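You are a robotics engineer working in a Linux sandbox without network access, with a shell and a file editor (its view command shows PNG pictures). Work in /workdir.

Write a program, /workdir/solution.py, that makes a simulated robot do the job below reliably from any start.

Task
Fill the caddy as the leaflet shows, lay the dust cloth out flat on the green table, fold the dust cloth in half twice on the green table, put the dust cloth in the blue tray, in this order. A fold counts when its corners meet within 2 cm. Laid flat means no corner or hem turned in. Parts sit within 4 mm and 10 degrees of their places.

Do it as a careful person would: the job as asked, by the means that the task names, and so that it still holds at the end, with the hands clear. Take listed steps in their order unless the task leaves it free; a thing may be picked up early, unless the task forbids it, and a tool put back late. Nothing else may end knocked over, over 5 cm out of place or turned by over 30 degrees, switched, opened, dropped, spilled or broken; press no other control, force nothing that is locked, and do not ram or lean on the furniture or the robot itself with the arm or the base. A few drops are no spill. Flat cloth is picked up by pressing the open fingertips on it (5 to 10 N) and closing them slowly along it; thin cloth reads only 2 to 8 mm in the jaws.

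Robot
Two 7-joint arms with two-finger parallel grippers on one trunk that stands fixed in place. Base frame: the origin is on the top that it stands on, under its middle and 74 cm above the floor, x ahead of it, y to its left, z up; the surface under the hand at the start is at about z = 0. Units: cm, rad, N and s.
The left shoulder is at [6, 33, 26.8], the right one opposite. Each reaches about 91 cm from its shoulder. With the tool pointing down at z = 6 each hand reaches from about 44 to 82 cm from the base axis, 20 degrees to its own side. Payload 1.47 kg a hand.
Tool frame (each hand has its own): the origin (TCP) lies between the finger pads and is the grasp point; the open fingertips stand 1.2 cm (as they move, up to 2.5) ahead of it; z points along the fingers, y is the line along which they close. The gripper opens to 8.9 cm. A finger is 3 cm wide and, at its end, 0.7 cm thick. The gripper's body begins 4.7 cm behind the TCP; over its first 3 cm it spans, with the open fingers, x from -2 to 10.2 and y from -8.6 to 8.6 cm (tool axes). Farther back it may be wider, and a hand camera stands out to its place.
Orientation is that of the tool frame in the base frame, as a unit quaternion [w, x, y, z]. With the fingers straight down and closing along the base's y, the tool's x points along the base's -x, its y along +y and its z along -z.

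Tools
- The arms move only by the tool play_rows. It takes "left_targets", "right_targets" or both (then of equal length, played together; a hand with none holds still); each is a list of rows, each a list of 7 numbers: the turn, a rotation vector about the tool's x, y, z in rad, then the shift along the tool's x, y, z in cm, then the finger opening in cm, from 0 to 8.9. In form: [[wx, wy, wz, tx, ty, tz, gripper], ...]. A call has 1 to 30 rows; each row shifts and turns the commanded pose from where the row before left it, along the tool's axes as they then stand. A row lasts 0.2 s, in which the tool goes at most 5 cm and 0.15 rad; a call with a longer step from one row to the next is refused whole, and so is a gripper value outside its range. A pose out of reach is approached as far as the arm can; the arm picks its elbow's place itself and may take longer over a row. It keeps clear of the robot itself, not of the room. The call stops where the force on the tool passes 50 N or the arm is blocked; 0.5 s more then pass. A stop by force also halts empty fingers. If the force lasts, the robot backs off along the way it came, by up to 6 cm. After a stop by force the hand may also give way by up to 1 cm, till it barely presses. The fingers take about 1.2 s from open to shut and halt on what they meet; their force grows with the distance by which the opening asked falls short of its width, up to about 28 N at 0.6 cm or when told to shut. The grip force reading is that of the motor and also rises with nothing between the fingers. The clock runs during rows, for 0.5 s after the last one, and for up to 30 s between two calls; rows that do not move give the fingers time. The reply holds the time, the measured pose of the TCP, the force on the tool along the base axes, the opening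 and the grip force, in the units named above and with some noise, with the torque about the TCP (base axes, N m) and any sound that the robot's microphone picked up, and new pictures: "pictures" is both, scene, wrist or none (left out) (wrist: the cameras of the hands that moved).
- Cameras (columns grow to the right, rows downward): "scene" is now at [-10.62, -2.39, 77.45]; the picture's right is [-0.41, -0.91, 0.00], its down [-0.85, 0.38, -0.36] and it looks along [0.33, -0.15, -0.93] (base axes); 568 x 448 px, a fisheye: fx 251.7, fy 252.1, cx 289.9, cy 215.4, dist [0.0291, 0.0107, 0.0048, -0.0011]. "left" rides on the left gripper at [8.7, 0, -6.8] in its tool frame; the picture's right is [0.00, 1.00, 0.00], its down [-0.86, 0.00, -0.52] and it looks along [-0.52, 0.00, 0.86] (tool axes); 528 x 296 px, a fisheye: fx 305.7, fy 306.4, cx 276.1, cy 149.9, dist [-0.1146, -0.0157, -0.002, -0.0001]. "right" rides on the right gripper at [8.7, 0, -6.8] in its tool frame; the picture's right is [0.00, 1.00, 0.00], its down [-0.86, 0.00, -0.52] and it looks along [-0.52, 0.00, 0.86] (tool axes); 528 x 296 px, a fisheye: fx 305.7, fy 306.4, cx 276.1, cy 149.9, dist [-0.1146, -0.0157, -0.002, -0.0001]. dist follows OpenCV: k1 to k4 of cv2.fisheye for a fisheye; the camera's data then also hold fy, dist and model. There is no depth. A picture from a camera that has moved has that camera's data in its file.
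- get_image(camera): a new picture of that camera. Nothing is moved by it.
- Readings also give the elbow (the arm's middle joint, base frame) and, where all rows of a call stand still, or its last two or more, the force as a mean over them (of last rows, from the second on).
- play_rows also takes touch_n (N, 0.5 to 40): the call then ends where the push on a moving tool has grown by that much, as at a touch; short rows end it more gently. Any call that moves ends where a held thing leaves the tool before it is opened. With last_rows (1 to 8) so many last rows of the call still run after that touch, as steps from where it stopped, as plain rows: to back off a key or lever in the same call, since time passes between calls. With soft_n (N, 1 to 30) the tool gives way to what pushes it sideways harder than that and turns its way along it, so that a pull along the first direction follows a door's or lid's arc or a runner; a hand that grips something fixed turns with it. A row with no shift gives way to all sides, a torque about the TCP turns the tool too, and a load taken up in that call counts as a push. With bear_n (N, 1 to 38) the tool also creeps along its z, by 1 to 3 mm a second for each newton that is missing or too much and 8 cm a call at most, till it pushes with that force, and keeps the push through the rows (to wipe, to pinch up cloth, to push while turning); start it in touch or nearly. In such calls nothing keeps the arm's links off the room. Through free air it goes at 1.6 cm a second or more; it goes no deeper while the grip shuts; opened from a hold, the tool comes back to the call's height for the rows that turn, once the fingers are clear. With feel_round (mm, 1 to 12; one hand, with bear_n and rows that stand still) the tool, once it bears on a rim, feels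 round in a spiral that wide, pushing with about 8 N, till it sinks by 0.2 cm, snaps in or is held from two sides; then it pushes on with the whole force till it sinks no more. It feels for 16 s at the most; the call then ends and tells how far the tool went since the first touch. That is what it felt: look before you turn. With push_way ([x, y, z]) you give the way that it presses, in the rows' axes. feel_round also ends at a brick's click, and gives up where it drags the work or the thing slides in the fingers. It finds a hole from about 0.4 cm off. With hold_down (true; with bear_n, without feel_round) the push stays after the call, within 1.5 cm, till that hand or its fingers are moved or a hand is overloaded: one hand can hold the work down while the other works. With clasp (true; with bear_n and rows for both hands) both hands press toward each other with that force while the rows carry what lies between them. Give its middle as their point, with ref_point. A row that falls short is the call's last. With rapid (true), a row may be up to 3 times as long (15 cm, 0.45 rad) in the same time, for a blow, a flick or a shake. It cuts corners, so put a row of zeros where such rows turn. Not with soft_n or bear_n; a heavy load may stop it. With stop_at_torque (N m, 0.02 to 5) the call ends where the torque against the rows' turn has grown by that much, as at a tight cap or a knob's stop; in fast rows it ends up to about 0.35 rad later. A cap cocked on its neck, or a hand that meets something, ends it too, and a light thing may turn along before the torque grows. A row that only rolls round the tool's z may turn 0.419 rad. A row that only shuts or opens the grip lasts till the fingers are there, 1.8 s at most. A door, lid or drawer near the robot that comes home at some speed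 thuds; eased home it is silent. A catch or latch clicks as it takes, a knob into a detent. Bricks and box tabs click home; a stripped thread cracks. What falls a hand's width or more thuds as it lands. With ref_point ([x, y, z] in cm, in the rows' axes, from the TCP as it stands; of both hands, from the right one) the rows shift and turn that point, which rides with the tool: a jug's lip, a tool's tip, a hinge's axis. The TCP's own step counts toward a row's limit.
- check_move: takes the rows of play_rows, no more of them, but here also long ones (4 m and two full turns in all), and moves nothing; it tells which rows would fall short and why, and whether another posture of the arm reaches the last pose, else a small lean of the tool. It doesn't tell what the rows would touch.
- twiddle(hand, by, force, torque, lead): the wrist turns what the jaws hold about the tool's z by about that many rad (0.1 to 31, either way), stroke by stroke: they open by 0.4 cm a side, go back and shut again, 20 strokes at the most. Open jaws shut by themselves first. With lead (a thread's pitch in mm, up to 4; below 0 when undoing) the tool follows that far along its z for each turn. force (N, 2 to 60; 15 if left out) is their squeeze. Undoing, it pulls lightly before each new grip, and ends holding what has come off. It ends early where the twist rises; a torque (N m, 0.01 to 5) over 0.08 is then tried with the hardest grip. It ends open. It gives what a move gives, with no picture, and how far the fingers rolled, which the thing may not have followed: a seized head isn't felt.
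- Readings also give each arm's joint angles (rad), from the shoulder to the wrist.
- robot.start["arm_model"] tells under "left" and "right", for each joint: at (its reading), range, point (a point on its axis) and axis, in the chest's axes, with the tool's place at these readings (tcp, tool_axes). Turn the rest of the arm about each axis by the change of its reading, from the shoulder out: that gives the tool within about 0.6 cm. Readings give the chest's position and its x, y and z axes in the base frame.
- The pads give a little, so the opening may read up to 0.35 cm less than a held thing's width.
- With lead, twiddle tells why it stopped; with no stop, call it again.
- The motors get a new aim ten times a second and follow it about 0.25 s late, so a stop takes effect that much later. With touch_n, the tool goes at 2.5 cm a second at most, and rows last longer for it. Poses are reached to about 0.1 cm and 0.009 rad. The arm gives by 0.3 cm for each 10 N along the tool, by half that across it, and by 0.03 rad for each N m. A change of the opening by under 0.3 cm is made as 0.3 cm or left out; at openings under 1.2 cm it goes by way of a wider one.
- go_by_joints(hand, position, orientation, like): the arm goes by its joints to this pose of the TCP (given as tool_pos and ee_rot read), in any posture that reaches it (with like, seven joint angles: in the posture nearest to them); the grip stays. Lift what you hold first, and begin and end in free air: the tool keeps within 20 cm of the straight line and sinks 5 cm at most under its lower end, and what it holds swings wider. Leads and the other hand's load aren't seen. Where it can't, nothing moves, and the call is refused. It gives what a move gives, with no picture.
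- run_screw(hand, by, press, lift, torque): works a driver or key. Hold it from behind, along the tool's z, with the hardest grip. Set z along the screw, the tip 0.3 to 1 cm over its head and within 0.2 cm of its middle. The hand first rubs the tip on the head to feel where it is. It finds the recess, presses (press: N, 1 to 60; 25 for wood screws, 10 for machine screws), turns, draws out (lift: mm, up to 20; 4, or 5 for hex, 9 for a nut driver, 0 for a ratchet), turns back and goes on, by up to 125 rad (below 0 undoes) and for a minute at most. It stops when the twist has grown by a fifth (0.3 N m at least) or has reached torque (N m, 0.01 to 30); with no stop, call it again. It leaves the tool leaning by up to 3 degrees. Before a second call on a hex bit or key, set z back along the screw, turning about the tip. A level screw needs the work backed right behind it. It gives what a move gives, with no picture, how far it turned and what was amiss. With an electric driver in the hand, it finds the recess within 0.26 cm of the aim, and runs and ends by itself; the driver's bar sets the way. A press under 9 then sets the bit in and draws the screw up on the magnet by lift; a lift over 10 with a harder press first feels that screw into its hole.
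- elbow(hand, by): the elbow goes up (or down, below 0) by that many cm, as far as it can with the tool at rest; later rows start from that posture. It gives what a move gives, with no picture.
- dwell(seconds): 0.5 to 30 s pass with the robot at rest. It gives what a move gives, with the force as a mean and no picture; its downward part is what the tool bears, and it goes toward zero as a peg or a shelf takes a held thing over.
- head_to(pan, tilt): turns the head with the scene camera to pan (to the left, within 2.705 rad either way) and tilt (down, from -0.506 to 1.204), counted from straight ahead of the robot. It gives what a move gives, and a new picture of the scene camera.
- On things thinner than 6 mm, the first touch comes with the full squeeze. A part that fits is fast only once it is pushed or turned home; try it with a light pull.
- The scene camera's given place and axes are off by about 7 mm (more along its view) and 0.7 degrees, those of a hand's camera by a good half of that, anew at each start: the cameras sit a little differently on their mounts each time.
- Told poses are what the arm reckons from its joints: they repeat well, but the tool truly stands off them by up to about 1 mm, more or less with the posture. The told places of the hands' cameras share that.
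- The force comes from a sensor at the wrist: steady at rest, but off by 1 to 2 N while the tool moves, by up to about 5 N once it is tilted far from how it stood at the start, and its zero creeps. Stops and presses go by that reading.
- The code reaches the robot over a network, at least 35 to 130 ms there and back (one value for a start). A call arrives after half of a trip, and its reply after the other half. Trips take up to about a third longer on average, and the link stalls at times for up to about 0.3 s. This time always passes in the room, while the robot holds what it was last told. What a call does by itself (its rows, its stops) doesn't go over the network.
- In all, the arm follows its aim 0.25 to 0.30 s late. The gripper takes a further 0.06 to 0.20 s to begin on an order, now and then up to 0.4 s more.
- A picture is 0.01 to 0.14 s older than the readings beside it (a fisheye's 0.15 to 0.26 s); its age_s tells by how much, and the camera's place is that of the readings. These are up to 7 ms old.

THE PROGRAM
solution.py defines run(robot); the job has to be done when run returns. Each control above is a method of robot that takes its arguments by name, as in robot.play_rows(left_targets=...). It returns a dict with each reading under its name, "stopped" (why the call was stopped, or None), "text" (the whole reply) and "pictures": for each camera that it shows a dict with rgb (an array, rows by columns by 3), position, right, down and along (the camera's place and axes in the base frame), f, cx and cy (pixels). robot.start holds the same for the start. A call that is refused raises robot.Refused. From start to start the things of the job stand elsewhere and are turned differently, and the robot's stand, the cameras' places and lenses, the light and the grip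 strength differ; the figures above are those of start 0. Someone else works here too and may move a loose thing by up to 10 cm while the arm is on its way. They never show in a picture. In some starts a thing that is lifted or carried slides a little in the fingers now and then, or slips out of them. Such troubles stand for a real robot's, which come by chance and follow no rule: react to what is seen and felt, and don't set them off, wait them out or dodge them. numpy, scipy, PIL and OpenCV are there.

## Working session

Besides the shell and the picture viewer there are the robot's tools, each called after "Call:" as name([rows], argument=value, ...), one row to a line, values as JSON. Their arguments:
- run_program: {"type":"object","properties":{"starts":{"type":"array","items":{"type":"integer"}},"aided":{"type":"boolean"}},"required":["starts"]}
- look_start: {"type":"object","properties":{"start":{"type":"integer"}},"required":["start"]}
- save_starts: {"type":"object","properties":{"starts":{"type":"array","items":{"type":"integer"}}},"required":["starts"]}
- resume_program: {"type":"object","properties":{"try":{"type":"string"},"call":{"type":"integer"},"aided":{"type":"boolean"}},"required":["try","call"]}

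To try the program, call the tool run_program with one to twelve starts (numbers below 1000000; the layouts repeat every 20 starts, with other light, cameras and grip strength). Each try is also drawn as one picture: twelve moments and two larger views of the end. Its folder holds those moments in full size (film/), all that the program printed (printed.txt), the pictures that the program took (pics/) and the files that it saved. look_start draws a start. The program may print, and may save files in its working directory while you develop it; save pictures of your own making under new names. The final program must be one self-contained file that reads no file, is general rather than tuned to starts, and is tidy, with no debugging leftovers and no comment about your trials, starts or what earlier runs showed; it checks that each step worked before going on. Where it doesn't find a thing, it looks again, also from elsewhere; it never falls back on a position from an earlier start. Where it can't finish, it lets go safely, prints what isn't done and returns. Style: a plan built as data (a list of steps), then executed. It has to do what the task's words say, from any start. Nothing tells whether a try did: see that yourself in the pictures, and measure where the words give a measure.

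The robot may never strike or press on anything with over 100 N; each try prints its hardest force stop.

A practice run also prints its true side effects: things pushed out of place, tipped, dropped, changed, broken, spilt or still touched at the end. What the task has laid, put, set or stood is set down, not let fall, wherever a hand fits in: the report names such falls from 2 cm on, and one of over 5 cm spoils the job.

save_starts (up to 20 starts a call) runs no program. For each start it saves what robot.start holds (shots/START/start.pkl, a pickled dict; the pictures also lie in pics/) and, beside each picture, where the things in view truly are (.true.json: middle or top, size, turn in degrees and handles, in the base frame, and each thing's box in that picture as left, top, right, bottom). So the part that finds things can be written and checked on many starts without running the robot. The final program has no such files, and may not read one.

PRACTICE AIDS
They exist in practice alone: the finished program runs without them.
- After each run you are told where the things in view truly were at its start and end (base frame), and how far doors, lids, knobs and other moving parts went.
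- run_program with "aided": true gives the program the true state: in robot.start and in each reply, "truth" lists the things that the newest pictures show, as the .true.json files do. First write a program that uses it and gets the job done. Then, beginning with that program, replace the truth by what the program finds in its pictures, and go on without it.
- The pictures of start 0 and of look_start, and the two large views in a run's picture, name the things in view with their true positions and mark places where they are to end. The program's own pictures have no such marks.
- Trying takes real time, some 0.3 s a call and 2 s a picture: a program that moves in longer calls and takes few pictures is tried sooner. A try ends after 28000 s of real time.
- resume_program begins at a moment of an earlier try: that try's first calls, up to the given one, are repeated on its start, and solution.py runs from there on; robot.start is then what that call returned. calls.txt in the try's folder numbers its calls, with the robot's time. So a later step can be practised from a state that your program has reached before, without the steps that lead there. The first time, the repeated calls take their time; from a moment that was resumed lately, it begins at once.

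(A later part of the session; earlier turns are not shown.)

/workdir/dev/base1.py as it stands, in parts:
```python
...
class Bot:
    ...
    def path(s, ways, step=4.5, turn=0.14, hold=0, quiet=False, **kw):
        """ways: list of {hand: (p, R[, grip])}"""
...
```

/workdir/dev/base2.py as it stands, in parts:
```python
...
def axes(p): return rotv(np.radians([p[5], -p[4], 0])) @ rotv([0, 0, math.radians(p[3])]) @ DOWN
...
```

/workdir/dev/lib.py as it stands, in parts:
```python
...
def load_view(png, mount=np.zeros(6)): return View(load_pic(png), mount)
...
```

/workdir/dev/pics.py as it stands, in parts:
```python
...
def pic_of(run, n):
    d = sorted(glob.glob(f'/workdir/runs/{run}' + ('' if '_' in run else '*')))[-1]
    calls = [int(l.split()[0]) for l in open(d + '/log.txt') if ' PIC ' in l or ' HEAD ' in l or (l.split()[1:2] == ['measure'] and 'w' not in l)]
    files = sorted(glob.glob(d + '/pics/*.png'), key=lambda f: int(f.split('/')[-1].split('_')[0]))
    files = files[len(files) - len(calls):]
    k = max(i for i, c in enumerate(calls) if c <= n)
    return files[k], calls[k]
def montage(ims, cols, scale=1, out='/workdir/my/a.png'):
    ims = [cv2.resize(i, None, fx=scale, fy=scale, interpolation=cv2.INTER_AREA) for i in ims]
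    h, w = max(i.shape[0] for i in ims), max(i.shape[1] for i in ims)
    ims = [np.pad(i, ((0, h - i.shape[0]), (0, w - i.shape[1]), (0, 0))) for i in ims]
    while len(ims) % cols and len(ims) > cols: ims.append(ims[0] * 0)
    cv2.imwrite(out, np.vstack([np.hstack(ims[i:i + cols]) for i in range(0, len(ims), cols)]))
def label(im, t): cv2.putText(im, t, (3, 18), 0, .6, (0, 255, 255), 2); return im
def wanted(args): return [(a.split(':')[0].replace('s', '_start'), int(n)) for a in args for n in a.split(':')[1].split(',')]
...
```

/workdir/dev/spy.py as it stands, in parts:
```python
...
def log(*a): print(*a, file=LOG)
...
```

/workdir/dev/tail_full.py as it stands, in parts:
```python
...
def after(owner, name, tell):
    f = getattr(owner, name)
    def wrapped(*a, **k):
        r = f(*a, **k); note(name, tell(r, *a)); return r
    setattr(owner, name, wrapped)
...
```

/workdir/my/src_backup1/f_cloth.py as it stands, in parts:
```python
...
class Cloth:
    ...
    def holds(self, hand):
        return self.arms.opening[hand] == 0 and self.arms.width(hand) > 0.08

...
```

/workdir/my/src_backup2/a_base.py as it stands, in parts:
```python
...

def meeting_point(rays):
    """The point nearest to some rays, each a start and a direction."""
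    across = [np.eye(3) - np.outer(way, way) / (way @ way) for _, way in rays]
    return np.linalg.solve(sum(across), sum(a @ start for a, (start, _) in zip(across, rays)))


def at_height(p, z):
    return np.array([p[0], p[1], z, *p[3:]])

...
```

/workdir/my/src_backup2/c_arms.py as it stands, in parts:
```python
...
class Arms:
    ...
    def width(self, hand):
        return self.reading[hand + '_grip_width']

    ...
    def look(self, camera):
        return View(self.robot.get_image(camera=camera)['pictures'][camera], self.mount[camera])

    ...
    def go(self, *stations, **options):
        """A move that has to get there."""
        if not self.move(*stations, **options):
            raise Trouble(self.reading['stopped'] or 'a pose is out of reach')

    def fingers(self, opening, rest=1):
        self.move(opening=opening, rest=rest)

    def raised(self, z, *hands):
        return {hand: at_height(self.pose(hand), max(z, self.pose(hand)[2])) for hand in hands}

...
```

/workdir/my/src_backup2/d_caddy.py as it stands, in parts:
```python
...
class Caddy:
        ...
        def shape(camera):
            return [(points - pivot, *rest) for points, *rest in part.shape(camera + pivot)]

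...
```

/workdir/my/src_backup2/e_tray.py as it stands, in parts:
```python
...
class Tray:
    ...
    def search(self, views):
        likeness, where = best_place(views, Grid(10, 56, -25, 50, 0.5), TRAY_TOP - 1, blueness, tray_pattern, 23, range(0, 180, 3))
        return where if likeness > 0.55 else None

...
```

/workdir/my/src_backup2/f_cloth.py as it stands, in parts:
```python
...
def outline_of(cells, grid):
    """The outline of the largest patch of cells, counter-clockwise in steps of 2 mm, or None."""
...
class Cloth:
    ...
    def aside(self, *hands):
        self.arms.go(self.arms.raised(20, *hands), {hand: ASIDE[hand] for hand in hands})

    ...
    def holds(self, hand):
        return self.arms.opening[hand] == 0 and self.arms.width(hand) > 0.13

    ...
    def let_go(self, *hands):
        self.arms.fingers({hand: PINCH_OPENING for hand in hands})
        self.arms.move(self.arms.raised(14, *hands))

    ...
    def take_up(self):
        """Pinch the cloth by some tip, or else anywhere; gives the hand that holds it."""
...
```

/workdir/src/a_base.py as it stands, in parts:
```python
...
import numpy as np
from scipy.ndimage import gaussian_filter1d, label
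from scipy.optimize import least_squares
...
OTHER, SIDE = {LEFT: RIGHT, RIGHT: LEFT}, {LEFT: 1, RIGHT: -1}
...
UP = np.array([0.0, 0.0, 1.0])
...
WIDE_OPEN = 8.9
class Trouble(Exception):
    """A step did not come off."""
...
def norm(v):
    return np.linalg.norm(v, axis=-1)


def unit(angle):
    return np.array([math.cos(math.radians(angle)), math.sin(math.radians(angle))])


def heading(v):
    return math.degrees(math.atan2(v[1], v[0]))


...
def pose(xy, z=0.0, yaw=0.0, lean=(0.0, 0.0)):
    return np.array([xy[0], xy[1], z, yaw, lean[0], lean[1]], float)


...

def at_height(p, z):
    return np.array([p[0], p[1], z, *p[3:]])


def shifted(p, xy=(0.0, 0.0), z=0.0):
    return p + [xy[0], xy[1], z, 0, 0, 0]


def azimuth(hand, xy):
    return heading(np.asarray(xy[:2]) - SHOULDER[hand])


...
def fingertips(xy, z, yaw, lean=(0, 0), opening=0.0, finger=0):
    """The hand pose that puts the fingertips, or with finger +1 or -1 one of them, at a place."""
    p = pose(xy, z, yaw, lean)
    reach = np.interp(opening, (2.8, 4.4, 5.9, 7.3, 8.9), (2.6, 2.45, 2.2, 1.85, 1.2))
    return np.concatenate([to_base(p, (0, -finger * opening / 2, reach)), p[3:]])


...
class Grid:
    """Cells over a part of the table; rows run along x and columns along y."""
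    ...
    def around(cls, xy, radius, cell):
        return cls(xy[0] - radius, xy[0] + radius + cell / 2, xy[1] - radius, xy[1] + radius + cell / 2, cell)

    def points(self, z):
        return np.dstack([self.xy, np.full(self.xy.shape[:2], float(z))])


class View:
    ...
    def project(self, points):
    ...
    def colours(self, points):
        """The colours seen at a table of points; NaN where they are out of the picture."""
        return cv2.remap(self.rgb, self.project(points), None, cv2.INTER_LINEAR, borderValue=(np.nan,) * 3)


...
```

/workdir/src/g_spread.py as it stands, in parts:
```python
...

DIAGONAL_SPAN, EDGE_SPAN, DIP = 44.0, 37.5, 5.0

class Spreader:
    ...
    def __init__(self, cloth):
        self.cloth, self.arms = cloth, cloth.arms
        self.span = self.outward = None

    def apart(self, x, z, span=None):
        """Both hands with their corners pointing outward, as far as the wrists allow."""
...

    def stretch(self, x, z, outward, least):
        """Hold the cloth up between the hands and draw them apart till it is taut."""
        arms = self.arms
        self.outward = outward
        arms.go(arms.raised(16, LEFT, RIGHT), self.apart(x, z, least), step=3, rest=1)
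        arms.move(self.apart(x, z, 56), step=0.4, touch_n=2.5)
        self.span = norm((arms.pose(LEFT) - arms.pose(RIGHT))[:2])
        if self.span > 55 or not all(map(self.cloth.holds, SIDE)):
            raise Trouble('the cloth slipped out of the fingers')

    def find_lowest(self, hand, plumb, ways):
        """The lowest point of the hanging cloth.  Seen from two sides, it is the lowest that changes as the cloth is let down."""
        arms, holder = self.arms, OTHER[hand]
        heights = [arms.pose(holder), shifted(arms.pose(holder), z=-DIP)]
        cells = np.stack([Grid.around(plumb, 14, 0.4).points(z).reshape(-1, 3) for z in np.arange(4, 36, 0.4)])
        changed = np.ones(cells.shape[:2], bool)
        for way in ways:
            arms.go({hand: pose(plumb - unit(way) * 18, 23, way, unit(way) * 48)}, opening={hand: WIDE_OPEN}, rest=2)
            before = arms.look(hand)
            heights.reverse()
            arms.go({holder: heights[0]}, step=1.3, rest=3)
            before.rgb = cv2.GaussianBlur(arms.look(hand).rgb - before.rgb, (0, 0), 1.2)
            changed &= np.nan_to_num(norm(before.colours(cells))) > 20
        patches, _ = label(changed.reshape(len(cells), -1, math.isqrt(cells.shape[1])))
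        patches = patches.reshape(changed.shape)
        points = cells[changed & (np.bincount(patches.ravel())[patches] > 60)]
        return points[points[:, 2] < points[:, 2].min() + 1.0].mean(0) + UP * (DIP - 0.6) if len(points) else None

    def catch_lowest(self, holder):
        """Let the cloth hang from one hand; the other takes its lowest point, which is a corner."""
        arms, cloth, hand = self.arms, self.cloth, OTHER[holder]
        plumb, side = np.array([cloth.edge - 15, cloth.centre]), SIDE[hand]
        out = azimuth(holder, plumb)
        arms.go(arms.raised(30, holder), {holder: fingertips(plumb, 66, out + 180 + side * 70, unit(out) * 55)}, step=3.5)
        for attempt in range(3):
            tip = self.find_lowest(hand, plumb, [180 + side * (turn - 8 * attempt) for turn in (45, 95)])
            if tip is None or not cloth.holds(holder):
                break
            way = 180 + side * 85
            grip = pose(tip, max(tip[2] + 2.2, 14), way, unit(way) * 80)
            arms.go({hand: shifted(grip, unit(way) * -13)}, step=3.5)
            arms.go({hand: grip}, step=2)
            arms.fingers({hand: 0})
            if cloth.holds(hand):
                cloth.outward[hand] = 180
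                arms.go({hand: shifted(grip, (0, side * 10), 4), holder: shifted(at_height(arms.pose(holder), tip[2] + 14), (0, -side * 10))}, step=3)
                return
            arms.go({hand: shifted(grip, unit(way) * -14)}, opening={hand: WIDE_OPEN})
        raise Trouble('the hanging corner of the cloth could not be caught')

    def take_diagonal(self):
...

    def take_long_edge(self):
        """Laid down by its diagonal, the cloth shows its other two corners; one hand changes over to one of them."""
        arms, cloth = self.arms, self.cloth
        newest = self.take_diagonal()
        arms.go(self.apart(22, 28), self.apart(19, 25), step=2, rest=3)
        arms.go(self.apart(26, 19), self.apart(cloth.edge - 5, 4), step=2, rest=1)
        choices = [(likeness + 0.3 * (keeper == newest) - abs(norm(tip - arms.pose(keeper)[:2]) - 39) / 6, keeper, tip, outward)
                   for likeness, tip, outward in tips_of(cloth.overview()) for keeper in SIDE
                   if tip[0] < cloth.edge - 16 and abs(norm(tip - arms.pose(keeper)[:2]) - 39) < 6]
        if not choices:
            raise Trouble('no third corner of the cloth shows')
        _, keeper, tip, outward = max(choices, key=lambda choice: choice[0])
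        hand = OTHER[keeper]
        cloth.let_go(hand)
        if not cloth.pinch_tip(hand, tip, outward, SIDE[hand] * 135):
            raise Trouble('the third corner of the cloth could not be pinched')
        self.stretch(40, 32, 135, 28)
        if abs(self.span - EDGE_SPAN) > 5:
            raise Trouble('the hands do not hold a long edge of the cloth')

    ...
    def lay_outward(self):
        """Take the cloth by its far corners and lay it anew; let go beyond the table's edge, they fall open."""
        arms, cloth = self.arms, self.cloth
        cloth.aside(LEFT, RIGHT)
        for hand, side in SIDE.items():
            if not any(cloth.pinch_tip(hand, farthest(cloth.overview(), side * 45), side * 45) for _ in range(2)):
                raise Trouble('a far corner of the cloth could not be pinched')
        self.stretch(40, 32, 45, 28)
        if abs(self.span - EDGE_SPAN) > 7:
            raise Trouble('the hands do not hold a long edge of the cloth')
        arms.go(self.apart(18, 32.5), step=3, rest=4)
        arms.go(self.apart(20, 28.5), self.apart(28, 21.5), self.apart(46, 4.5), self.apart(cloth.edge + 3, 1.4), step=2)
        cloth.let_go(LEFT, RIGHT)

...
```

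```bash
cd /workdir; cat dev/lib.py; cat dev/pics.py; ls runs/050_start3/pics | head -30; cat runs/050_start3/pics/*16*.json
```

```text
import glob, json, pickle, time, sys
for f in sorted(glob.glob('/workdir/src/*.py')): exec(compile(open(f).read(), f, 'exec'))
np.set_printoptions(precision=2, suppress=True, linewidth=160)
def load_pic(png):
    d = json.load(open(png[:-4] + '.json')); d['rgb'] = cv2.imread(png)[..., ::-1].copy(); return d
def load_view(png, mount=np.zeros(6)): return View(load_pic(png), mount)
def save(name, im): cv2.imwrite('/workdir/my/' + name, np.nan_to_num(im).clip(0, 255).astype(np.uint8)[..., ::-1] if im.ndim == 3 else np.nan_to_num(im).clip(0,255).astype(np.uint8))
# pics.py scale cols run:n,n,.. ... : montage of the pictures taken at (or last before) these calls -> my/a.png
import sys, glob, cv2, numpy as np
def pic_of(run, n):
    d = sorted(glob.glob(f'/workdir/runs/{run}' + ('' if '_' in run else '*')))[-1]
    calls = [int(l.split()[0]) for l in open(d + '/log.txt') if ' PIC ' in l or ' HEAD ' in l or (l.split()[1:2] == ['measure'] and 'w' not in l)]
    files = sorted(glob.glob(d + '/pics/*.png'), key=lambda f: int(f.split('/')[-1].split('_')[0]))
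    files = files[len(files) - len(calls):]
    k = max(i for i, c in enumerate(calls) if c <= n)
    return files[k], calls[k]
def montage(ims, cols, scale=1, out='/workdir/my/a.png'):
    ims = [cv2.resize(i, None, fx=scale, fy=scale, interpolation=cv2.INTER_AREA) for i in ims]
    h, w = max(i.shape[0] for i in ims), max(i.shape[1] for i in ims)
    ims = [np.pad(i, ((0, h - i.shape[0]), (0, w - i.shape[1]), (0, 0))) for i in ims]
    while len(ims) % cols and len(ims) > cols: ims.append(ims[0] * 0)
    cv2.imwrite(out, np.vstack([np.hstack(ims[i:i + cols]) for i in range(0, len(ims), cols)]))
def label(im, t): cv2.putText(im, t, (3, 18), 0, .6, (0, 255, 255), 2); return im
def wanted(args): return [(a.split(':')[0].replace('s', '_start'), int(n)) for a in args for n in a.split(':')[1].split(',')]
if __name__ == '__main__':
    ims = []
    for run, n in wanted(sys.argv[3:]):
        f, c = pic_of(run, n); im = cv2.imread(f)
        if 'scene' in f: im = im[40:336, 20:548]
        ims.append(label(im.copy(), f'{run[-7:]} {c} {f.split("_")[-1][0]}'))
    montage(ims, int(sys.argv[2]), float(sys.argv[1]))
000_left.json
000_left.png
000_right.json
000_right.png
000_scene.json
000_scene.png
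005_scene.json
005_scene.png
006_scene.json
006_scene.png
009_right.json
009_right.png
012_right.json
012_right.png
020_left.json
020_left.png
023_left.json
023_left.png
025_left.json
025_left.png
028_left.json
028_left.png
036_left.json
036_left.png
038_left.json
038_left.png
041_left.json
041_left.png
043_left.json
043_left.pngcat: 'runs/050_start3/pics/*16*.json': No such file or directory
```

```bash
cd /workdir; cat > my/diff.py <<'E'
import sys; sys.path.insert(0,'dev')
from pics import *
import json
ims=[]
for run,ns in (('050_start3',(16,20)),('050_start0',(16,20)),('050_start9',(28,32))):
  for n in ns:
    fa,fb=pic_of(run,n)[0],pic_of(run,n+2)[0]
    a,b=[cv2.imread(f).astype(np.float32) for f in (fa,fb)]
    ja,jb=[json.load(open(f[:-4]+'.json')) for f in (fa,fb)]
    print(run,n,np.round(np.array(ja['position'])-jb['position'],2),np.round(np.array(ja['along'])-jb['along'],4),ja.get('age_s'),jb.get('age_s'),np.median(a/(b+1),axis=(0,1)).round(3))
    d=np.linalg.norm(cv2.GaussianBlur(a-b,(0,0),1.2),axis=2)
    ims+=[a[::-1,::-1].astype(np.uint8),cv2.cvtColor(np.clip(d*5,0,255).astype(np.uint8),cv2.COLOR_GRAY2BGR)[::-1,::-1]]
montage(ims,4,0.75)
E
python3 my/diff.py
```

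```text
050_start3 16 [-0.01  0.   -0.04] [-0.0001 -0.0001  0.0005] 0.195 0.183 [0.982 0.981 0.979]
050_start3 20 [-0.03  0.01  0.  ] [ 0.0003  0.0001 -0.0001] 0.195 0.173 [0.772 0.776 0.771]
050_start0 16 [ 0.    0.03 -0.01] [ 0.0001 -0.0003  0.0005] 0.184 0.195 [0.98  0.98  0.976]
050_start0 20 [ 0.   -0.01  0.01] [0.0006 0.     0.    ] 0.168 0.166 [0.968 0.97  0.969]
050_start9 28 [ 0.01 -0.02  0.01] [-0.0003  0.0004 -0.0001] 0.19 0.217 [0.918 0.919 0.916]
050_start9 32 [-0.03  0.01  0.  ] [0.0004 0.     0.0001] 0.219 0.209 [1.093 1.092 1.094]
```

View /workdir/my/a.png

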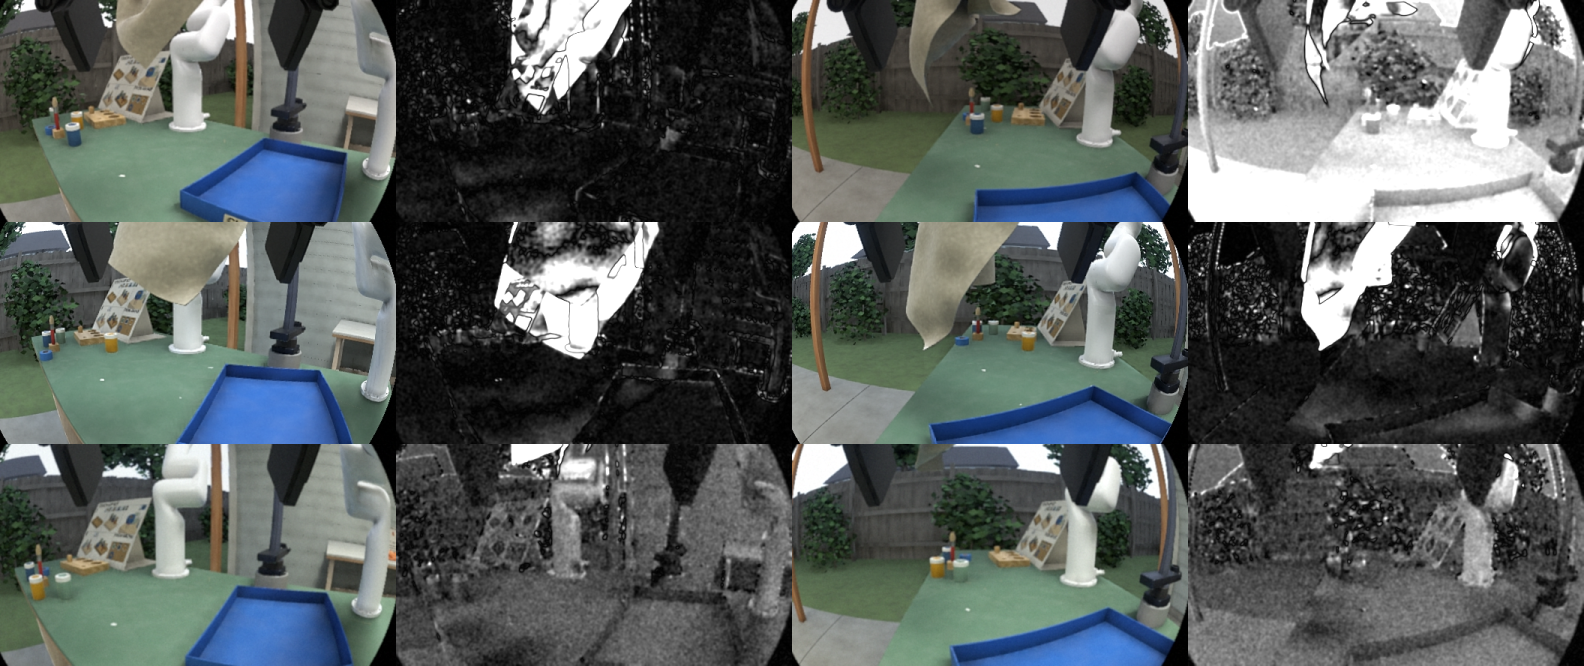

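```bash
cd /workdir; cat > my/hull.py <<'E'
import sys; sys.path.insert(0,'dev')
import pics, lib, re, json
from lib import *
def change(before, after):
    gain = np.median((before.rgb + 1) / (after.rgb + 1))
    ceiling = 235 * min(gain, 1)
    before.rgb = cv2.GaussianBlur(np.minimum(after.rgb * gain, ceiling) - np.minimum(before.rgb, ceiling), (0, 0), 1.5) / before.rgb.mean()
    return before
plumb=np.array([39,0.]); 
cells = np.stack([Grid.around(plumb, 14, 0.4).points(z) for z in np.arange(4, 36, 0.4)])
for s in (3,0,2,7,18,9):
    run='050_start%d'%s
    L=[l for l in open('runs/'+run+'/log.txt') if 'find_lowest>look' in l]
    for k in range(0,len(L),4):
        ns=[int(l.split()[0]) for l in L[k:k+4]]
        V=[load_view(pics.pic_of(run,n)[0]) for n in ns]
        m=re.search(r'\[\[.*\]\]',L[k+3]); true=min(json.loads(m.group()),key=lambda q:q[2])
        W=[change(V[0],V[1]),change(V[2],V[3])]
        D=np.min([np.nan_to_num(norm(w.colours(cells.reshape(len(cells),-1,3)))) for w in W],0).reshape(cells.shape[:3])
        out=[]
        for th in (0.15,0.22,0.3):
            patches,_=label(D>th); sizes=np.bincount(patches.ravel()); sizes[0]=0
            pts=cells[patches==sizes.argmax()]
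            tip=pts[pts[:,2]<pts[:,2].min()+1].mean(0)+UP*(5-.6)
            out.append('%s %d/%d'%((tip-true).round(1),sizes.max(),np.sort(sizes)[-2] if len(sizes)>1 else 0))
        print(s,ns[0],true,*out)
E
python3 my/hull.py
```

```text
3 16 [44.8, -0.2, 20.8] [ 1.2 -0.1  0.5] 11654/310 [ 1.2 -0.1  0.6] 10041/81 [ 1.2 -0.2  0.6] 5740/2373
3 28 [44.8, -0.1, 20.7] [ 0.8  0.  -0.1] 14535/124 [0.8 0.2 0.3] 7231/4908 [0.9 0.  0.3] 6027/3790
3 40 [44.8, -0.2, 20.7] [ 0.5  0.  -0.1] 16778/290 [ 0.5 -0.1 -0.1] 14921/69 [0.7 0.1 0.2] 13073/20
0 16 [45.0, 5.6, 19.0] [-0.8 -5.1  0.3] 20886/3672 [-0.6 -3.6  0.4] 17031/2407 [-0.6 -3.5  0.4] 13688/1170
0 28 [45.7, 5.2, 19.0] [-1.3 -3.   0.4] 27156/3082 [-1.3 -3.   0.4] 22272/85 [-1.4 -3.4  0.7] 16672/1607
0 40 [45.9, 5.1, 19.0] [-2.5 -4.5  0.4] 27317/3721 [-2.5 -4.3  0.4] 20992/878 [-2.9 -5.8  0.4] 16194/552
2 16 [43.7, 5.2, 18.6] [ 0.5 -1.6  0.1] 6417/2323 [ 0.6 -2.   0.4] 4328/914 [ 0.6 -2.   0.5] 2623/1084
2 28 [43.9, 5.3, 18.5] [ 0.8 -2.2  0.2] 11796/2460 [ 0.8 -2.1  0.2] 8715/620 [ 0.9 -2.3  0.5] 5827/903
2 40 [44.4, 4.9, 18.5] [ 0.1 -2.   0.1] 8883/3539 [ 0.  -2.   0.1] 5822/2354 [ 0.2 -1.5  0.1] 4212/1711
7 16 [38.1, -0.6, 26.6] [-0.4  0.4 -0. ] 4026/145 [-0.6  0.4  0.4] 3370/30 [-3.3 -1.7  4.5] 1688/1172
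7 28 [38.0, -0.8, 26.6] [-0.2  1.1  0.7] 5809/50 [0.2 1.4 0.8] 4657/15 [-3.5 -1.   4.7] 1281/791
7 48 [35.7, 9.7, 17.1] [-1.1  1.9 -0.1] 40384/167 [-0.8 -1.   1.5] 33319/310 [-0.6 -0.6  2.3] 14790/11803
18 16 [43.7, 4.7, 18.9] [ 0.5 -1.3  0.1] 20884/1675 [ 0.5 -1.2  0.1] 16584/829 [ 0.6 -1.1  0.4] 5687/2865
18 28 [43.7, 5.9, 18.6] [ 1.8 -3.3  0. ] 31136/388 [ 1.8 -3.2  0. ] 26120/459 [ 1.8 -3.1  0.1] 21511/175
18 49 [40.6, 1.9, 14.9] [-0.9  2.  -0.2] 15850/5358 [-0.8  1.7 -0.2] 12048/4354 [-1.1  1.8  0.1] 9057/3214
9 16 [44.2, -8.0, 32.5] [ 2.2  7.8 -1. ] 1201/100 [ 2.4  7.3 -0.7] 819/81 [ 2.6  8.1 -0.7] 714/66
9 28 [44.1, -8.1, 32.4] [ 2.2  8.2 -1. ] 881/26 [ 2.4  8.4 -0.9] 648/5 [ 2.7  8.6 -0.9] 335/131
9 40 [44.1, -8.1, 32.4] [ 2.1  6.2 -0.6] 679/31 [ 1.5  6.2 -0.5] 281/77 [ 1.3  6.5 -0.2] 143/49
9 61 [36.4, 10.2, 26.5] [-0.7 -0.6  1.4] 14793/101 [-0.6 -1.   1.7] 13758/12 [-0.6 -1.2  1.8] 11882/56
```

```bash
cd /workdir; cat > my/proj.py <<'E'
import sys; sys.path.insert(0,'dev')
import pics, re, json
from lib import *
ims=[]
for run,n in pics.wanted(sys.argv[1:]):
    f,c=pics.pic_of(run,n); v=load_view(f)
    l=[l for l in open('runs/'+run+'/log.txt') if l.startswith('%d '%c)][0]
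    C=np.array(json.loads(re.search(r'\[\[.*\]\]',l).group()))
    im=cv2.imread(f)
    for p in v.project(C): cv2.circle(im,tuple(int(x) for x in p),4,(0,0,255),1)
    ims.append(pics.label(np.ascontiguousarray(im[::-1,::-1]),'%s %d'%(run[-7:],c)))
pics.montage(ims,4,0.75)
E
python3 my/proj.py 050s0:18,20,42,44 050s18:30,32,51,53 050s9:18,20,63,65
```

```text
(no output)
```

View /workdir/my/a.png

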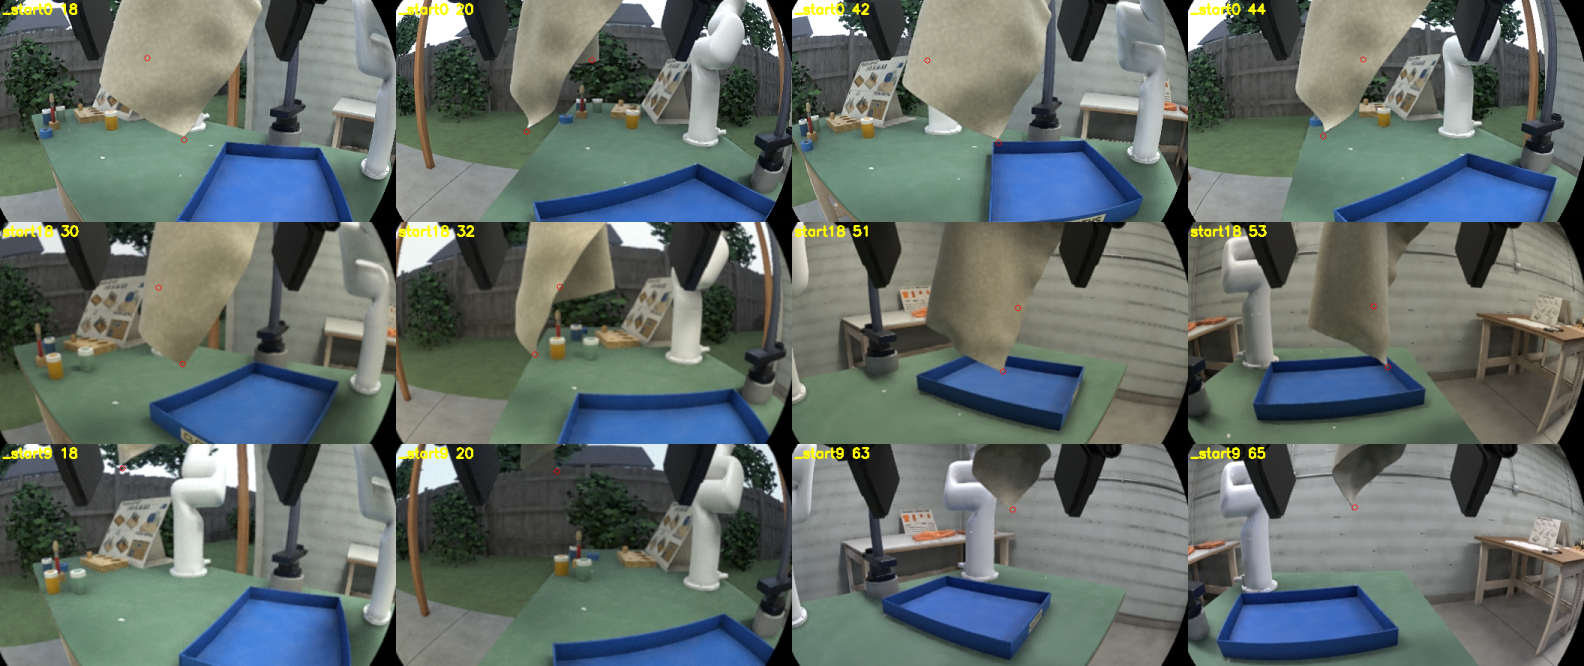

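```bash
cd /workdir; grep -v "PIC" runs/050_start18/log.txt | tail -22 | cut -c1-250; grep -v PIC runs/050_start7/log.txt | tail -16 | cut -c1-250
```

```text
38 take_diagonal>catch_lowest t70 l[45.5,12.7,24.9,264.9,-7.2,-79.7] F[-4.6,-0.1,0.6] w0.16 e[14,34,55] r[37.4,-11.6,32.6,295.2,38.9,38.5] F[-0.9,0.0,0.1] w0.23 e[-15,-37,48] 
39 take_diagonal>stretch t74 l[34.0,12.4,30.5,270.3,0.2,0.3] F[0.4,-0.2,-0.3] w0.16 e[-5,30,54] r[33.9,-12.5,30.7,360.0,-0.0,0.2] F[0.0,-0.1,0.2] w0.23 e[-4,-33,55] 
40 take_diagonal>stretch t81 l[33.9,24.1,30.5,269.8,-0.0,-0.2] F[-0.1,-1.0,-0.3] w0.16 e[-8,31,53] r[34.0,-24.1,30.6,345.1,0.2,-0.3] F[0.2,1.2,-0.1] w0.23 e[-8,-33,53] 
41 take_diagonal>stretch t83 l[34.0,25.7,30.5,269.7,0.1,-0.4] F[-0.2,-3.1,-0.6] w0.16 e[-8,31,53] r[34.0,-25.7,30.6,343.1,0.1,0.3] F[-0.1,3.1,0.0] w0.23 e[-8,-32,53]  the force on the tool changed by as much 
42 take_diagonal t85 l[34.0,12.5,30.5,269.9,0.1,0.1] F[0.0,0.0,-0.3] w0.16 e[-5,30,54] r[34.1,-12.6,30.5,359.5,-0.0,-0.6] F[0.0,0.0,-0.1] w0.23 e[-4,-32,55] 
43 take_diagonal>let_go>fingers t88 r[34.2,-12.6,30.5,359.4,-0.0,-0.5] F[-0.0,-0.1,0.3] w5.59 e[-4,-32,55] 
44 take_diagonal>let_go t88 r[34.2,-12.6,30.5,359.4,-0.0,-0.5] F[-0.1,-0.1,0.4] w5.59 e[-4,-32,55] 
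45 take_diagonal>aside t94 r[30.0,-48.0,32.0,154.9,-0.0,-0.0] F[0.0,0.1,0.3] w5.59 e[0,-18,52] 
46 take_diagonal>catch_lowest t101 l[37.4,2.2,65.1,78.3,36.4,-36.2] F[-1.3,-1.0,-1.2] w0.16 e[0,40,55] 
47 take_diagonal>catch_lowest t102 l[37.6,1.5,67.6,65.2,39.2,-38.7] F[-1.9,-0.9,-0.7] w0.16 e[0,40,55] 
48 take_diagonal>catch_lowest>find_lowest t105 r[51.7,-12.6,23.0,134.8,-34.0,34.1] F[1.2,1.9,0.4] w8.88 e[26,-41,48] 
50 take_diagonal>catch_lowest>find_lowest t107 l[37.6,1.5,62.5,65.2,39.1,-38.8] F[-1.6,-0.8,-0.6] w0.16 e[-2,41,54] 
52 take_diagonal>catch_lowest>find_lowest t111 r[37.5,-17.9,23.0,85.5,3.8,47.9] F[-0.4,0.6,0.6] w8.88 e[-1,-19,52] 
54 take_diagonal>catch_lowest>find_lowest t113 l[37.6,1.5,67.6,65.2,39.1,-38.4] F[-1.9,-0.8,-0.6] w0.16 e[0,39,55] 
56 take_diagonal>catch_lowest t115 r[40.9,-9.3,16.9,94.9,-6.7,80.0] F[-0.5,1.9,1.4] w8.88 e[17,-40,54] 
57 take_diagonal>catch_lowest t117 r[39.8,3.7,16.8,95.0,-7.0,79.5] F[0.0,1.4,0.9] w8.88 e[21,-38,52] 
58 take_diagonal>catch_lowest>fingers t123 r[39.7,3.6,16.8,95.0,-7.0,79.5] F[-0.1,1.6,1.0] w0.16 e[21,-38,52] 
59 take_diagonal>catch_lowest t126 l[37.6,11.5,28.7,65.2,39.2,-38.5] F[-1.9,-1.1,-0.6] w0.16 e[-6,49,49] r[39.8,-6.4,20.9,95.0,-7.0,79.4] F[0.1,1.5,0.8] w0.16 e[13,-34,56] 
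60 take_diagonal>stretch t133 l[34.2,12.4,30.4,256.9,2.1,-2.7] F[0.0,0.0,-0.4] w0.16 e[-6,29,54] r[34.4,-12.2,30.0,90.4,-0.3,5.3] F[-0.1,-0.1,-0.1] w0.16 e[-7,-13,45] 
61 take_diagonal>stretch t134 l[34.0,12.5,30.6,270.0,-0.2,-0.1] F[-0.3,0.1,-0.3] w0.16 e[-6,28,54] r[34.0,-12.5,30.6,90.0,-0.2,0.3] F[0.4,0.1,-0.2] w0.16 e[-7,-13,44] 
62 take_diagonal>stretch t141 l[34.0,24.4,30.6,269.8,0.2,-0.1] F[-0.5,-0.3,-0.1] w0.16 e[-9,28,52] r[34.0,-24.5,30.6,90.0,-0.2,-0.1] F[0.0,0.2,-0.1] w0.16 e[-6,-13,46] 
63 take_diagonal>stretch t143 l[34.0,28.0,30.6,269.8,0.2,-0.2] F[-0.3,-2.0,0.0] w0.16 e[-9,28,52] r[34.0,-28.1,30.6,90.0,-0.2,-0.1] F[0.0,2.2,-0.3] w0.16 e[-5,-14,47] 
43 take_diagonal>let_go t86 r[34.0,-12.5,30.5,180.1,0.2,0.1] F[-0.2,0.4,-0.2] w5.57 e[-8,-22,51] 
44 take_diagonal>aside t89 r[30.0,-47.9,32.0,154.9,-0.1,0.0] F[-0.5,0.0,0.1] w5.57 e[-4,-22,53] 
45 take_diagonal>catch_lowest t96 l[37.4,2.1,65.0,78.0,36.3,-36.5] F[-0.6,-0.4,-0.6] w0.19 e[-1,39,55] 
46 take_diagonal>catch_lowest t97 l[37.6,1.4,67.4,64.9,38.7,-38.8] F[-0.2,-0.2,-0.6] w0.19 e[0,39,55] 
47 take_diagonal>catch_lowest>find_lowest t101 r[51.7,-12.8,23.1,135.1,-33.9,33.9] F[1.0,0.1,0.8] w8.83 e[25,-38,49] 
49 take_diagonal>catch_lowest>find_lowest t103 l[37.6,1.3,62.4,65.2,38.7,-38.7] F[0.0,-0.2,-0.3] w0.19 e[-2,41,54] 
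51 take_diagonal>catch_lowest>find_lowest t107 r[37.4,-17.9,23.0,84.9,4.4,47.7] F[-0.6,-0.3,-0.5] w8.83 e[-2,-24,54] 
53 take_diagonal>catch_lowest>find_lowest t109 l[37.6,1.5,67.4,65.2,38.7,-38.7] F[-0.2,-0.3,-0.4] w0.19 e[0,39,55] 
55 take_diagonal>catch_lowest t111 r[36.2,-2.5,20.5,94.8,-7.0,79.9] F[-0.5,-0.8,-0.4] w8.83 e[10,-31,56] 
56 take_diagonal>catch_lowest t113 r[35.0,10.4,20.4,95.0,-6.7,79.8] F[-0.1,-0.6,-0.4] w8.83 e[15,-31,55] 
57 take_diagonal>catch_lowest>fingers t116 r[35.0,10.4,20.4,95.0,-6.7,79.8] F[-0.2,-0.7,-0.4] w0.19 e[15,-31,55] 
58 take_diagonal>catch_lowest t119 l[37.8,11.6,32.2,64.8,39.0,-38.9] F[-0.3,-0.1,0.0] w0.19 e[-7,49,48] r[35.1,0.3,24.4,95.5,-7.5,79.6] F[-0.4,-0.5,-0.9] w0.19 e[6,-29,56] 
59 take_diagonal>stretch t126 l[34.3,12.4,30.8,256.7,2.4,-2.5] F[-0.3,-0.1,-0.1] w0.19 e[-7,28,53] r[34.0,-11.6,30.3,90.2,-0.3,4.7] F[-0.2,0.4,-0.3] w0.19 e[-8,-20,50] 
60 take_diagonal>stretch t127 l[34.1,12.5,30.6,269.8,0.0,0.2] F[-0.4,-0.3,-0.2] w0.19 e[-6,27,53] r[34.0,-12.4,30.7,89.5,-0.3,-0.3] F[0.0,0.1,-0.5] w0.19 e[-7,-19,50] 
61 take_diagonal>stretch t134 l[34.1,24.1,30.6,269.8,-0.0,-0.0] F[-0.3,-0.3,-0.2] w0.19 e[-8,27,52] r[33.9,-24.2,30.7,90.1,0.1,-0.1] F[-0.5,0.4,0.0] w0.19 e[-8,-20,50] 
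62 take_diagonal>stretch t136 l[34.1,27.5,30.7,269.8,-0.0,-0.0] F[-0.2,-2.4,-0.4] w0.19 e[-9,27,52] r[33.9,-27.5,30.7,90.1,0.1,-0.1] F[-0.4,2.6,0.1] w0.19 e[-8,-20,50]  the force on the tool changed by as much 
```

```bash
cd /workdir; python3 - <<'E'
s=open('src/g_spread.py').read()
a=s.index("    def find_lowest"); b=s.index("    def take_long_edge")
new='''    def find_lowest(self, hand, plumb, ways):
        """The lowest point of the hanging cloth, seen from two sides as it is let down and lifted again, or None."""
        arms, holder = self.arms, OTHER[hand]
        heights, rays = [arms.pose(holder), shifted(arms.pose(holder), z=-DIP)], []
        for way in ways:
            arms.go({hand: pose(plumb - unit(way) * 18, 23, way, unit(way) * 52)}, opening={hand: WIDE_OPEN}, rest=2)
            before = arms.look(hand)
            heights.reverse()
            arms.go({holder: heights[0]}, step=1.5, rest=3)
            rays.append(lowest_change(before, arms.look(hand), plumb, way))
        if None in rays:
            return None
        tip, miss = meeting_point(rays)
        return tip + UP * DIP if miss < 1.0 and norm(tip[:2] - plumb) < 15 else None

    def catch_lowest(self, holder):
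        """Let the cloth hang from one hand; the other takes its lowest point, which is a corner."""
        arms, cloth, hand = self.arms, self.cloth, OTHER[holder]
        plumb, side = np.array([cloth.edge - 15, cloth.centre]), SIDE[hand]
        out = azimuth(holder, plumb)
        arms.go(arms.raised(30, holder))
        for twist, turn in ((70, 80), (30, 60), (110, 80), (70, 55)):
            arms.go({holder: fingertips(plumb, 66, out + 180 + side * twist, unit(out) * 55)}, step=3.5)
            tip = self.find_lowest(hand, plumb, (180 + side * 45, 180 + side * 95))
            if not cloth.holds(holder):
                break
            if tip is None:
                continue
            way = 180 + side * turn
            grip = pose(tip[:2] + unit(way) * 0.5, max(tip[2] + 2.2, 14), way, unit(way) * 80)
            arms.go({hand: shifted(grip, unit(way) * -13)}, step=3.5)
            arms.go({hand: grip}, step=2)
            arms.fingers({hand: 0})
            if cloth.holds(hand):
                cloth.outward[hand] = 180
                arms.go({hand: shifted(grip, (0, side * 10), 4),
                         holder: shifted(at_height(arms.pose(holder), tip[2] + 14), (0, -side * 10))}, step=3)
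                return
            arms.go({hand: shifted(grip, unit(way) * -14)}, opening={hand: WIDE_OPEN})
        raise Trouble('the hanging corner of the cloth could not be caught')

    def take_diagonal(self):
        """End with opposite corners in the hands; gives the hand that gripped last."""
        cloth = self.cloth
        holder = cloth.take_up()
        for attempt in range(4):
            self.catch_lowest(holder)
            if attempt:
                self.stretch(34, 28, 90, 25, DIAGONAL_SPAN + 2)
                if self.span > DIAGONAL_SPAN - 2:
                    return OTHER[holder]
            self.arms.go(self.apart(34, 28, 25), step=3)
            cloth.let_go(holder)
            cloth.aside(holder)
            holder = OTHER[holder]
        raise Trouble('no opposite corners of the cloth were found')

'''
s=s[:a]+new+s[b:]
s=s.replace("DIAGONAL_SPAN, EDGE_SPAN, DIP = 44.0, 37.5, 5.0","""DIAGONAL_SPAN, EDGE_SPAN, DIP = 50.0, 37.5, 7.0


def lowest_change(before, after, xy, way):
    \"\"\"The ray to the lowest point of the largest thing that moved between two level views of a place, or None.\"\"\"
    def upright_plane(places):
        return np.concatenate([xy + places[..., 1:] * unit(way + 90), places[..., :1]], -1)

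    grid = Grid(1, 36, -17, 17, 0.15)
    gain = np.median((before.rgb + 1) / (after.rgb + 1))
    old, new = (np.minimum(view.colours(upright_plane(grid.xy)) * factor, 235 * min(gain, 1))
                for view, factor in ((before, 1), (after, gain)))
    change = norm(cv2.GaussianBlur(np.nan_to_num(new - old), (0, 0), 1.0))
    outline = outline_of(change > 0.2 * before.rgb.mean(), grid)
    if outline is None:
        return None
    return after.place, upright_plane(outline[outline[:, 0] < outline[:, 0].min() + 0.3].mean(0)) - after.place""")
s=s.replace('''    def stretch(self, x, z, outward, least):
        """Hold the cloth up between the hands and draw them apart till it is taut."""''','''    def stretch(self, x, z, outward, least, most):
        """Hold the cloth up between the hands and draw them apart till it is taut."""''')
s=s.replace("self.apart(x, z, 56), step=0.4","self.apart(x, z, most), step=0.4")
s=s.replace("if self.span > 55 or not all(","if not all(")
s=s.replace("self.stretch(40, 32, 135, 28)","self.stretch(40, 32, 135, 28, 46)").replace("self.stretch(40, 32, 45, 28)","self.stretch(40, 32, 45, 28, 46)")
s=s.replace("        self.span = self.outward = None","        self.span, self.outward = None, 90")
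open('src/g_spread.py','w').write(s)
s=open('src/a_base.py').read()
s=s.replace("gaussian_filter1d, label","gaussian_filter1d")
s=s.replace("def at_height",'''def meeting_point(rays):
    """The point nearest to some rays, each a start and a direction, and by how much it misses them."""
    across = [np.eye(3) - np.outer(way, way) / (way @ way) for _, way in rays]
    point = np.linalg.solve(sum(across), sum(a @ start for a, (start, _) in zip(across, rays)))
    return point, max(norm(a @ (point - start)) for a, (start, _) in zip(across, rays))


def at_height''')
open('src/a_base.py','w').write(s)
s=open('src/f_cloth.py').read()
s=s.replace("self.arms.width(hand) > 0.13","self.arms.width(hand) > 0.08")
open('src/f_cloth.py','w').write(s)
E
cat > my/hull.py <<'E'
import sys; sys.path.insert(0,'dev')
import pics, lib, re, json
from lib import *
plumb=np.array([39,0.]); 
for run in sys.argv[1:]:
    L=[l for l in open('runs/'+run+'/log.txt') if 'find_lowest>look' in l]
    for k in range(0,len(L),4):
        ns=[int(l.split()[0]) for l in L[k:k+4]]
        V=[load_view(pics.pic_of(run,n)[0]) for n in ns]
        m=re.search(r'\[\[.*\]\]',L[k+2]); true=min(json.loads(m.group()),key=lambda q:q[2])
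        t=time.time(); rays=[lowest_change(V[i],V[i+1],plumb,heading(V[i].axes[:,2])) for i in (0,2)]
        if None in rays: print(run,ns[0],true,None); continue
        tip,miss=meeting_point(rays)
        print(run,ns[0],true,(tip-true).round(1),'miss %.2f'%miss,'%.2f'%(time.time()-t))
E
python3 my/hull.py 050_start{3,0,2,7,18,9}
```

```text
050_start3 16 [44.9, -0.2, 15.8] [0.7 0.5 0.5] miss 0.22 0.03
050_start3 28 [44.8, -0.1, 15.7] [0.6 0.3 0.1] miss 0.01 0.03
050_start3 40 [44.8, -0.1, 15.7] [0.5 0.4 0. ] miss 0.07 0.03
050_start0 16 [45.1, 5.4, 14.0] [-0.3 -0.3  0.3] miss 0.03 0.03
050_start0 28 [45.8, 5.4, 14.0] [-0.5 -0.   0.5] miss 0.03 0.03
050_start0 40 [45.7, 5.4, 14.0] [-0.4 -0.3  0.4] miss 0.07 0.03
050_start2 16 [43.7, 5.3, 13.6] [ 0.2 -0.2  0. ] miss 0.20 0.03
050_start2 28 [44.4, 4.7, 13.6] [ 0.4 -0.3  0.1] miss 0.03 0.03
050_start2 40 [44.4, 5.0, 13.6] [ 0.2 -0.8 -0.1] miss 0.02 0.03
050_start7 16 [38.2, -0.6, 21.6] [-0.4  0.4 -0.1] miss 0.34 0.03
050_start7 28 [38.1, -0.6, 21.6] [-0.3  0.9  0.4] miss 0.51 0.03
050_start7 48 [35.6, 9.4, 12.1] [-0.1 -8.1  1.6] miss 1.34 0.03
050_start18 16 [43.5, 4.8, 13.9] [0.1 0.3 0. ] miss 0.06 0.02
050_start18 28 [44.9, 4.6, 13.8] [ 0.5 -0.9 -0.3] miss 0.02 0.03
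050_start18 49 [40.8, 2.1, 9.9] [-0.2  0.   0. ] miss 0.06 0.02
050_start9 16 [44.3, -8.1, 27.5] [ 1.2  4.6 -1. ] miss 0.71 0.03
050_start9 28 [44.1, -8.1, 27.5] [ 1.2  9.5 -1.7] miss 0.69 0.03
050_start9 40 [44.1, -8.2, 27.5] None
050_start9 61 [36.3, 10.2, 21.5] [-1.1  2.5  1.6] miss 0.00 0.03
```

```bash
cd /workdir; cat > my/diff.py <<'E'
import sys; sys.path.insert(0,'dev')
from pics import *
ims=[]
for run,n in wanted(sys.argv[1:]):
    fa,fb=pic_of(run,n)[0],pic_of(run,n+2)[0]
    a,b=[cv2.imread(f).astype(np.float32) for f in (fa,fb)]
    g=np.median((a+1)/(b+1)); c=235*min(g,1)
    d=np.linalg.norm(cv2.GaussianBlur(np.minimum(a,c)-np.minimum(b*g,c),(0,0),1.5),axis=2)/a.mean()
    D=cv2.cvtColor(np.clip(d*600,0,255).astype(np.uint8),cv2.COLOR_GRAY2BGR); D[d>0.2]=(0,0,255); D[(d>0.13)&(d<=0.2)]=(0,200,255)
    ims+=[a[::-1,::-1].astype(np.uint8),b[::-1,::-1].astype(np.uint8),D[::-1,::-1]]
montage(ims,3,0.75)
E
python3 my/diff.py 050s7:48,52 050s9:61,65
```

```text
(no output)
```

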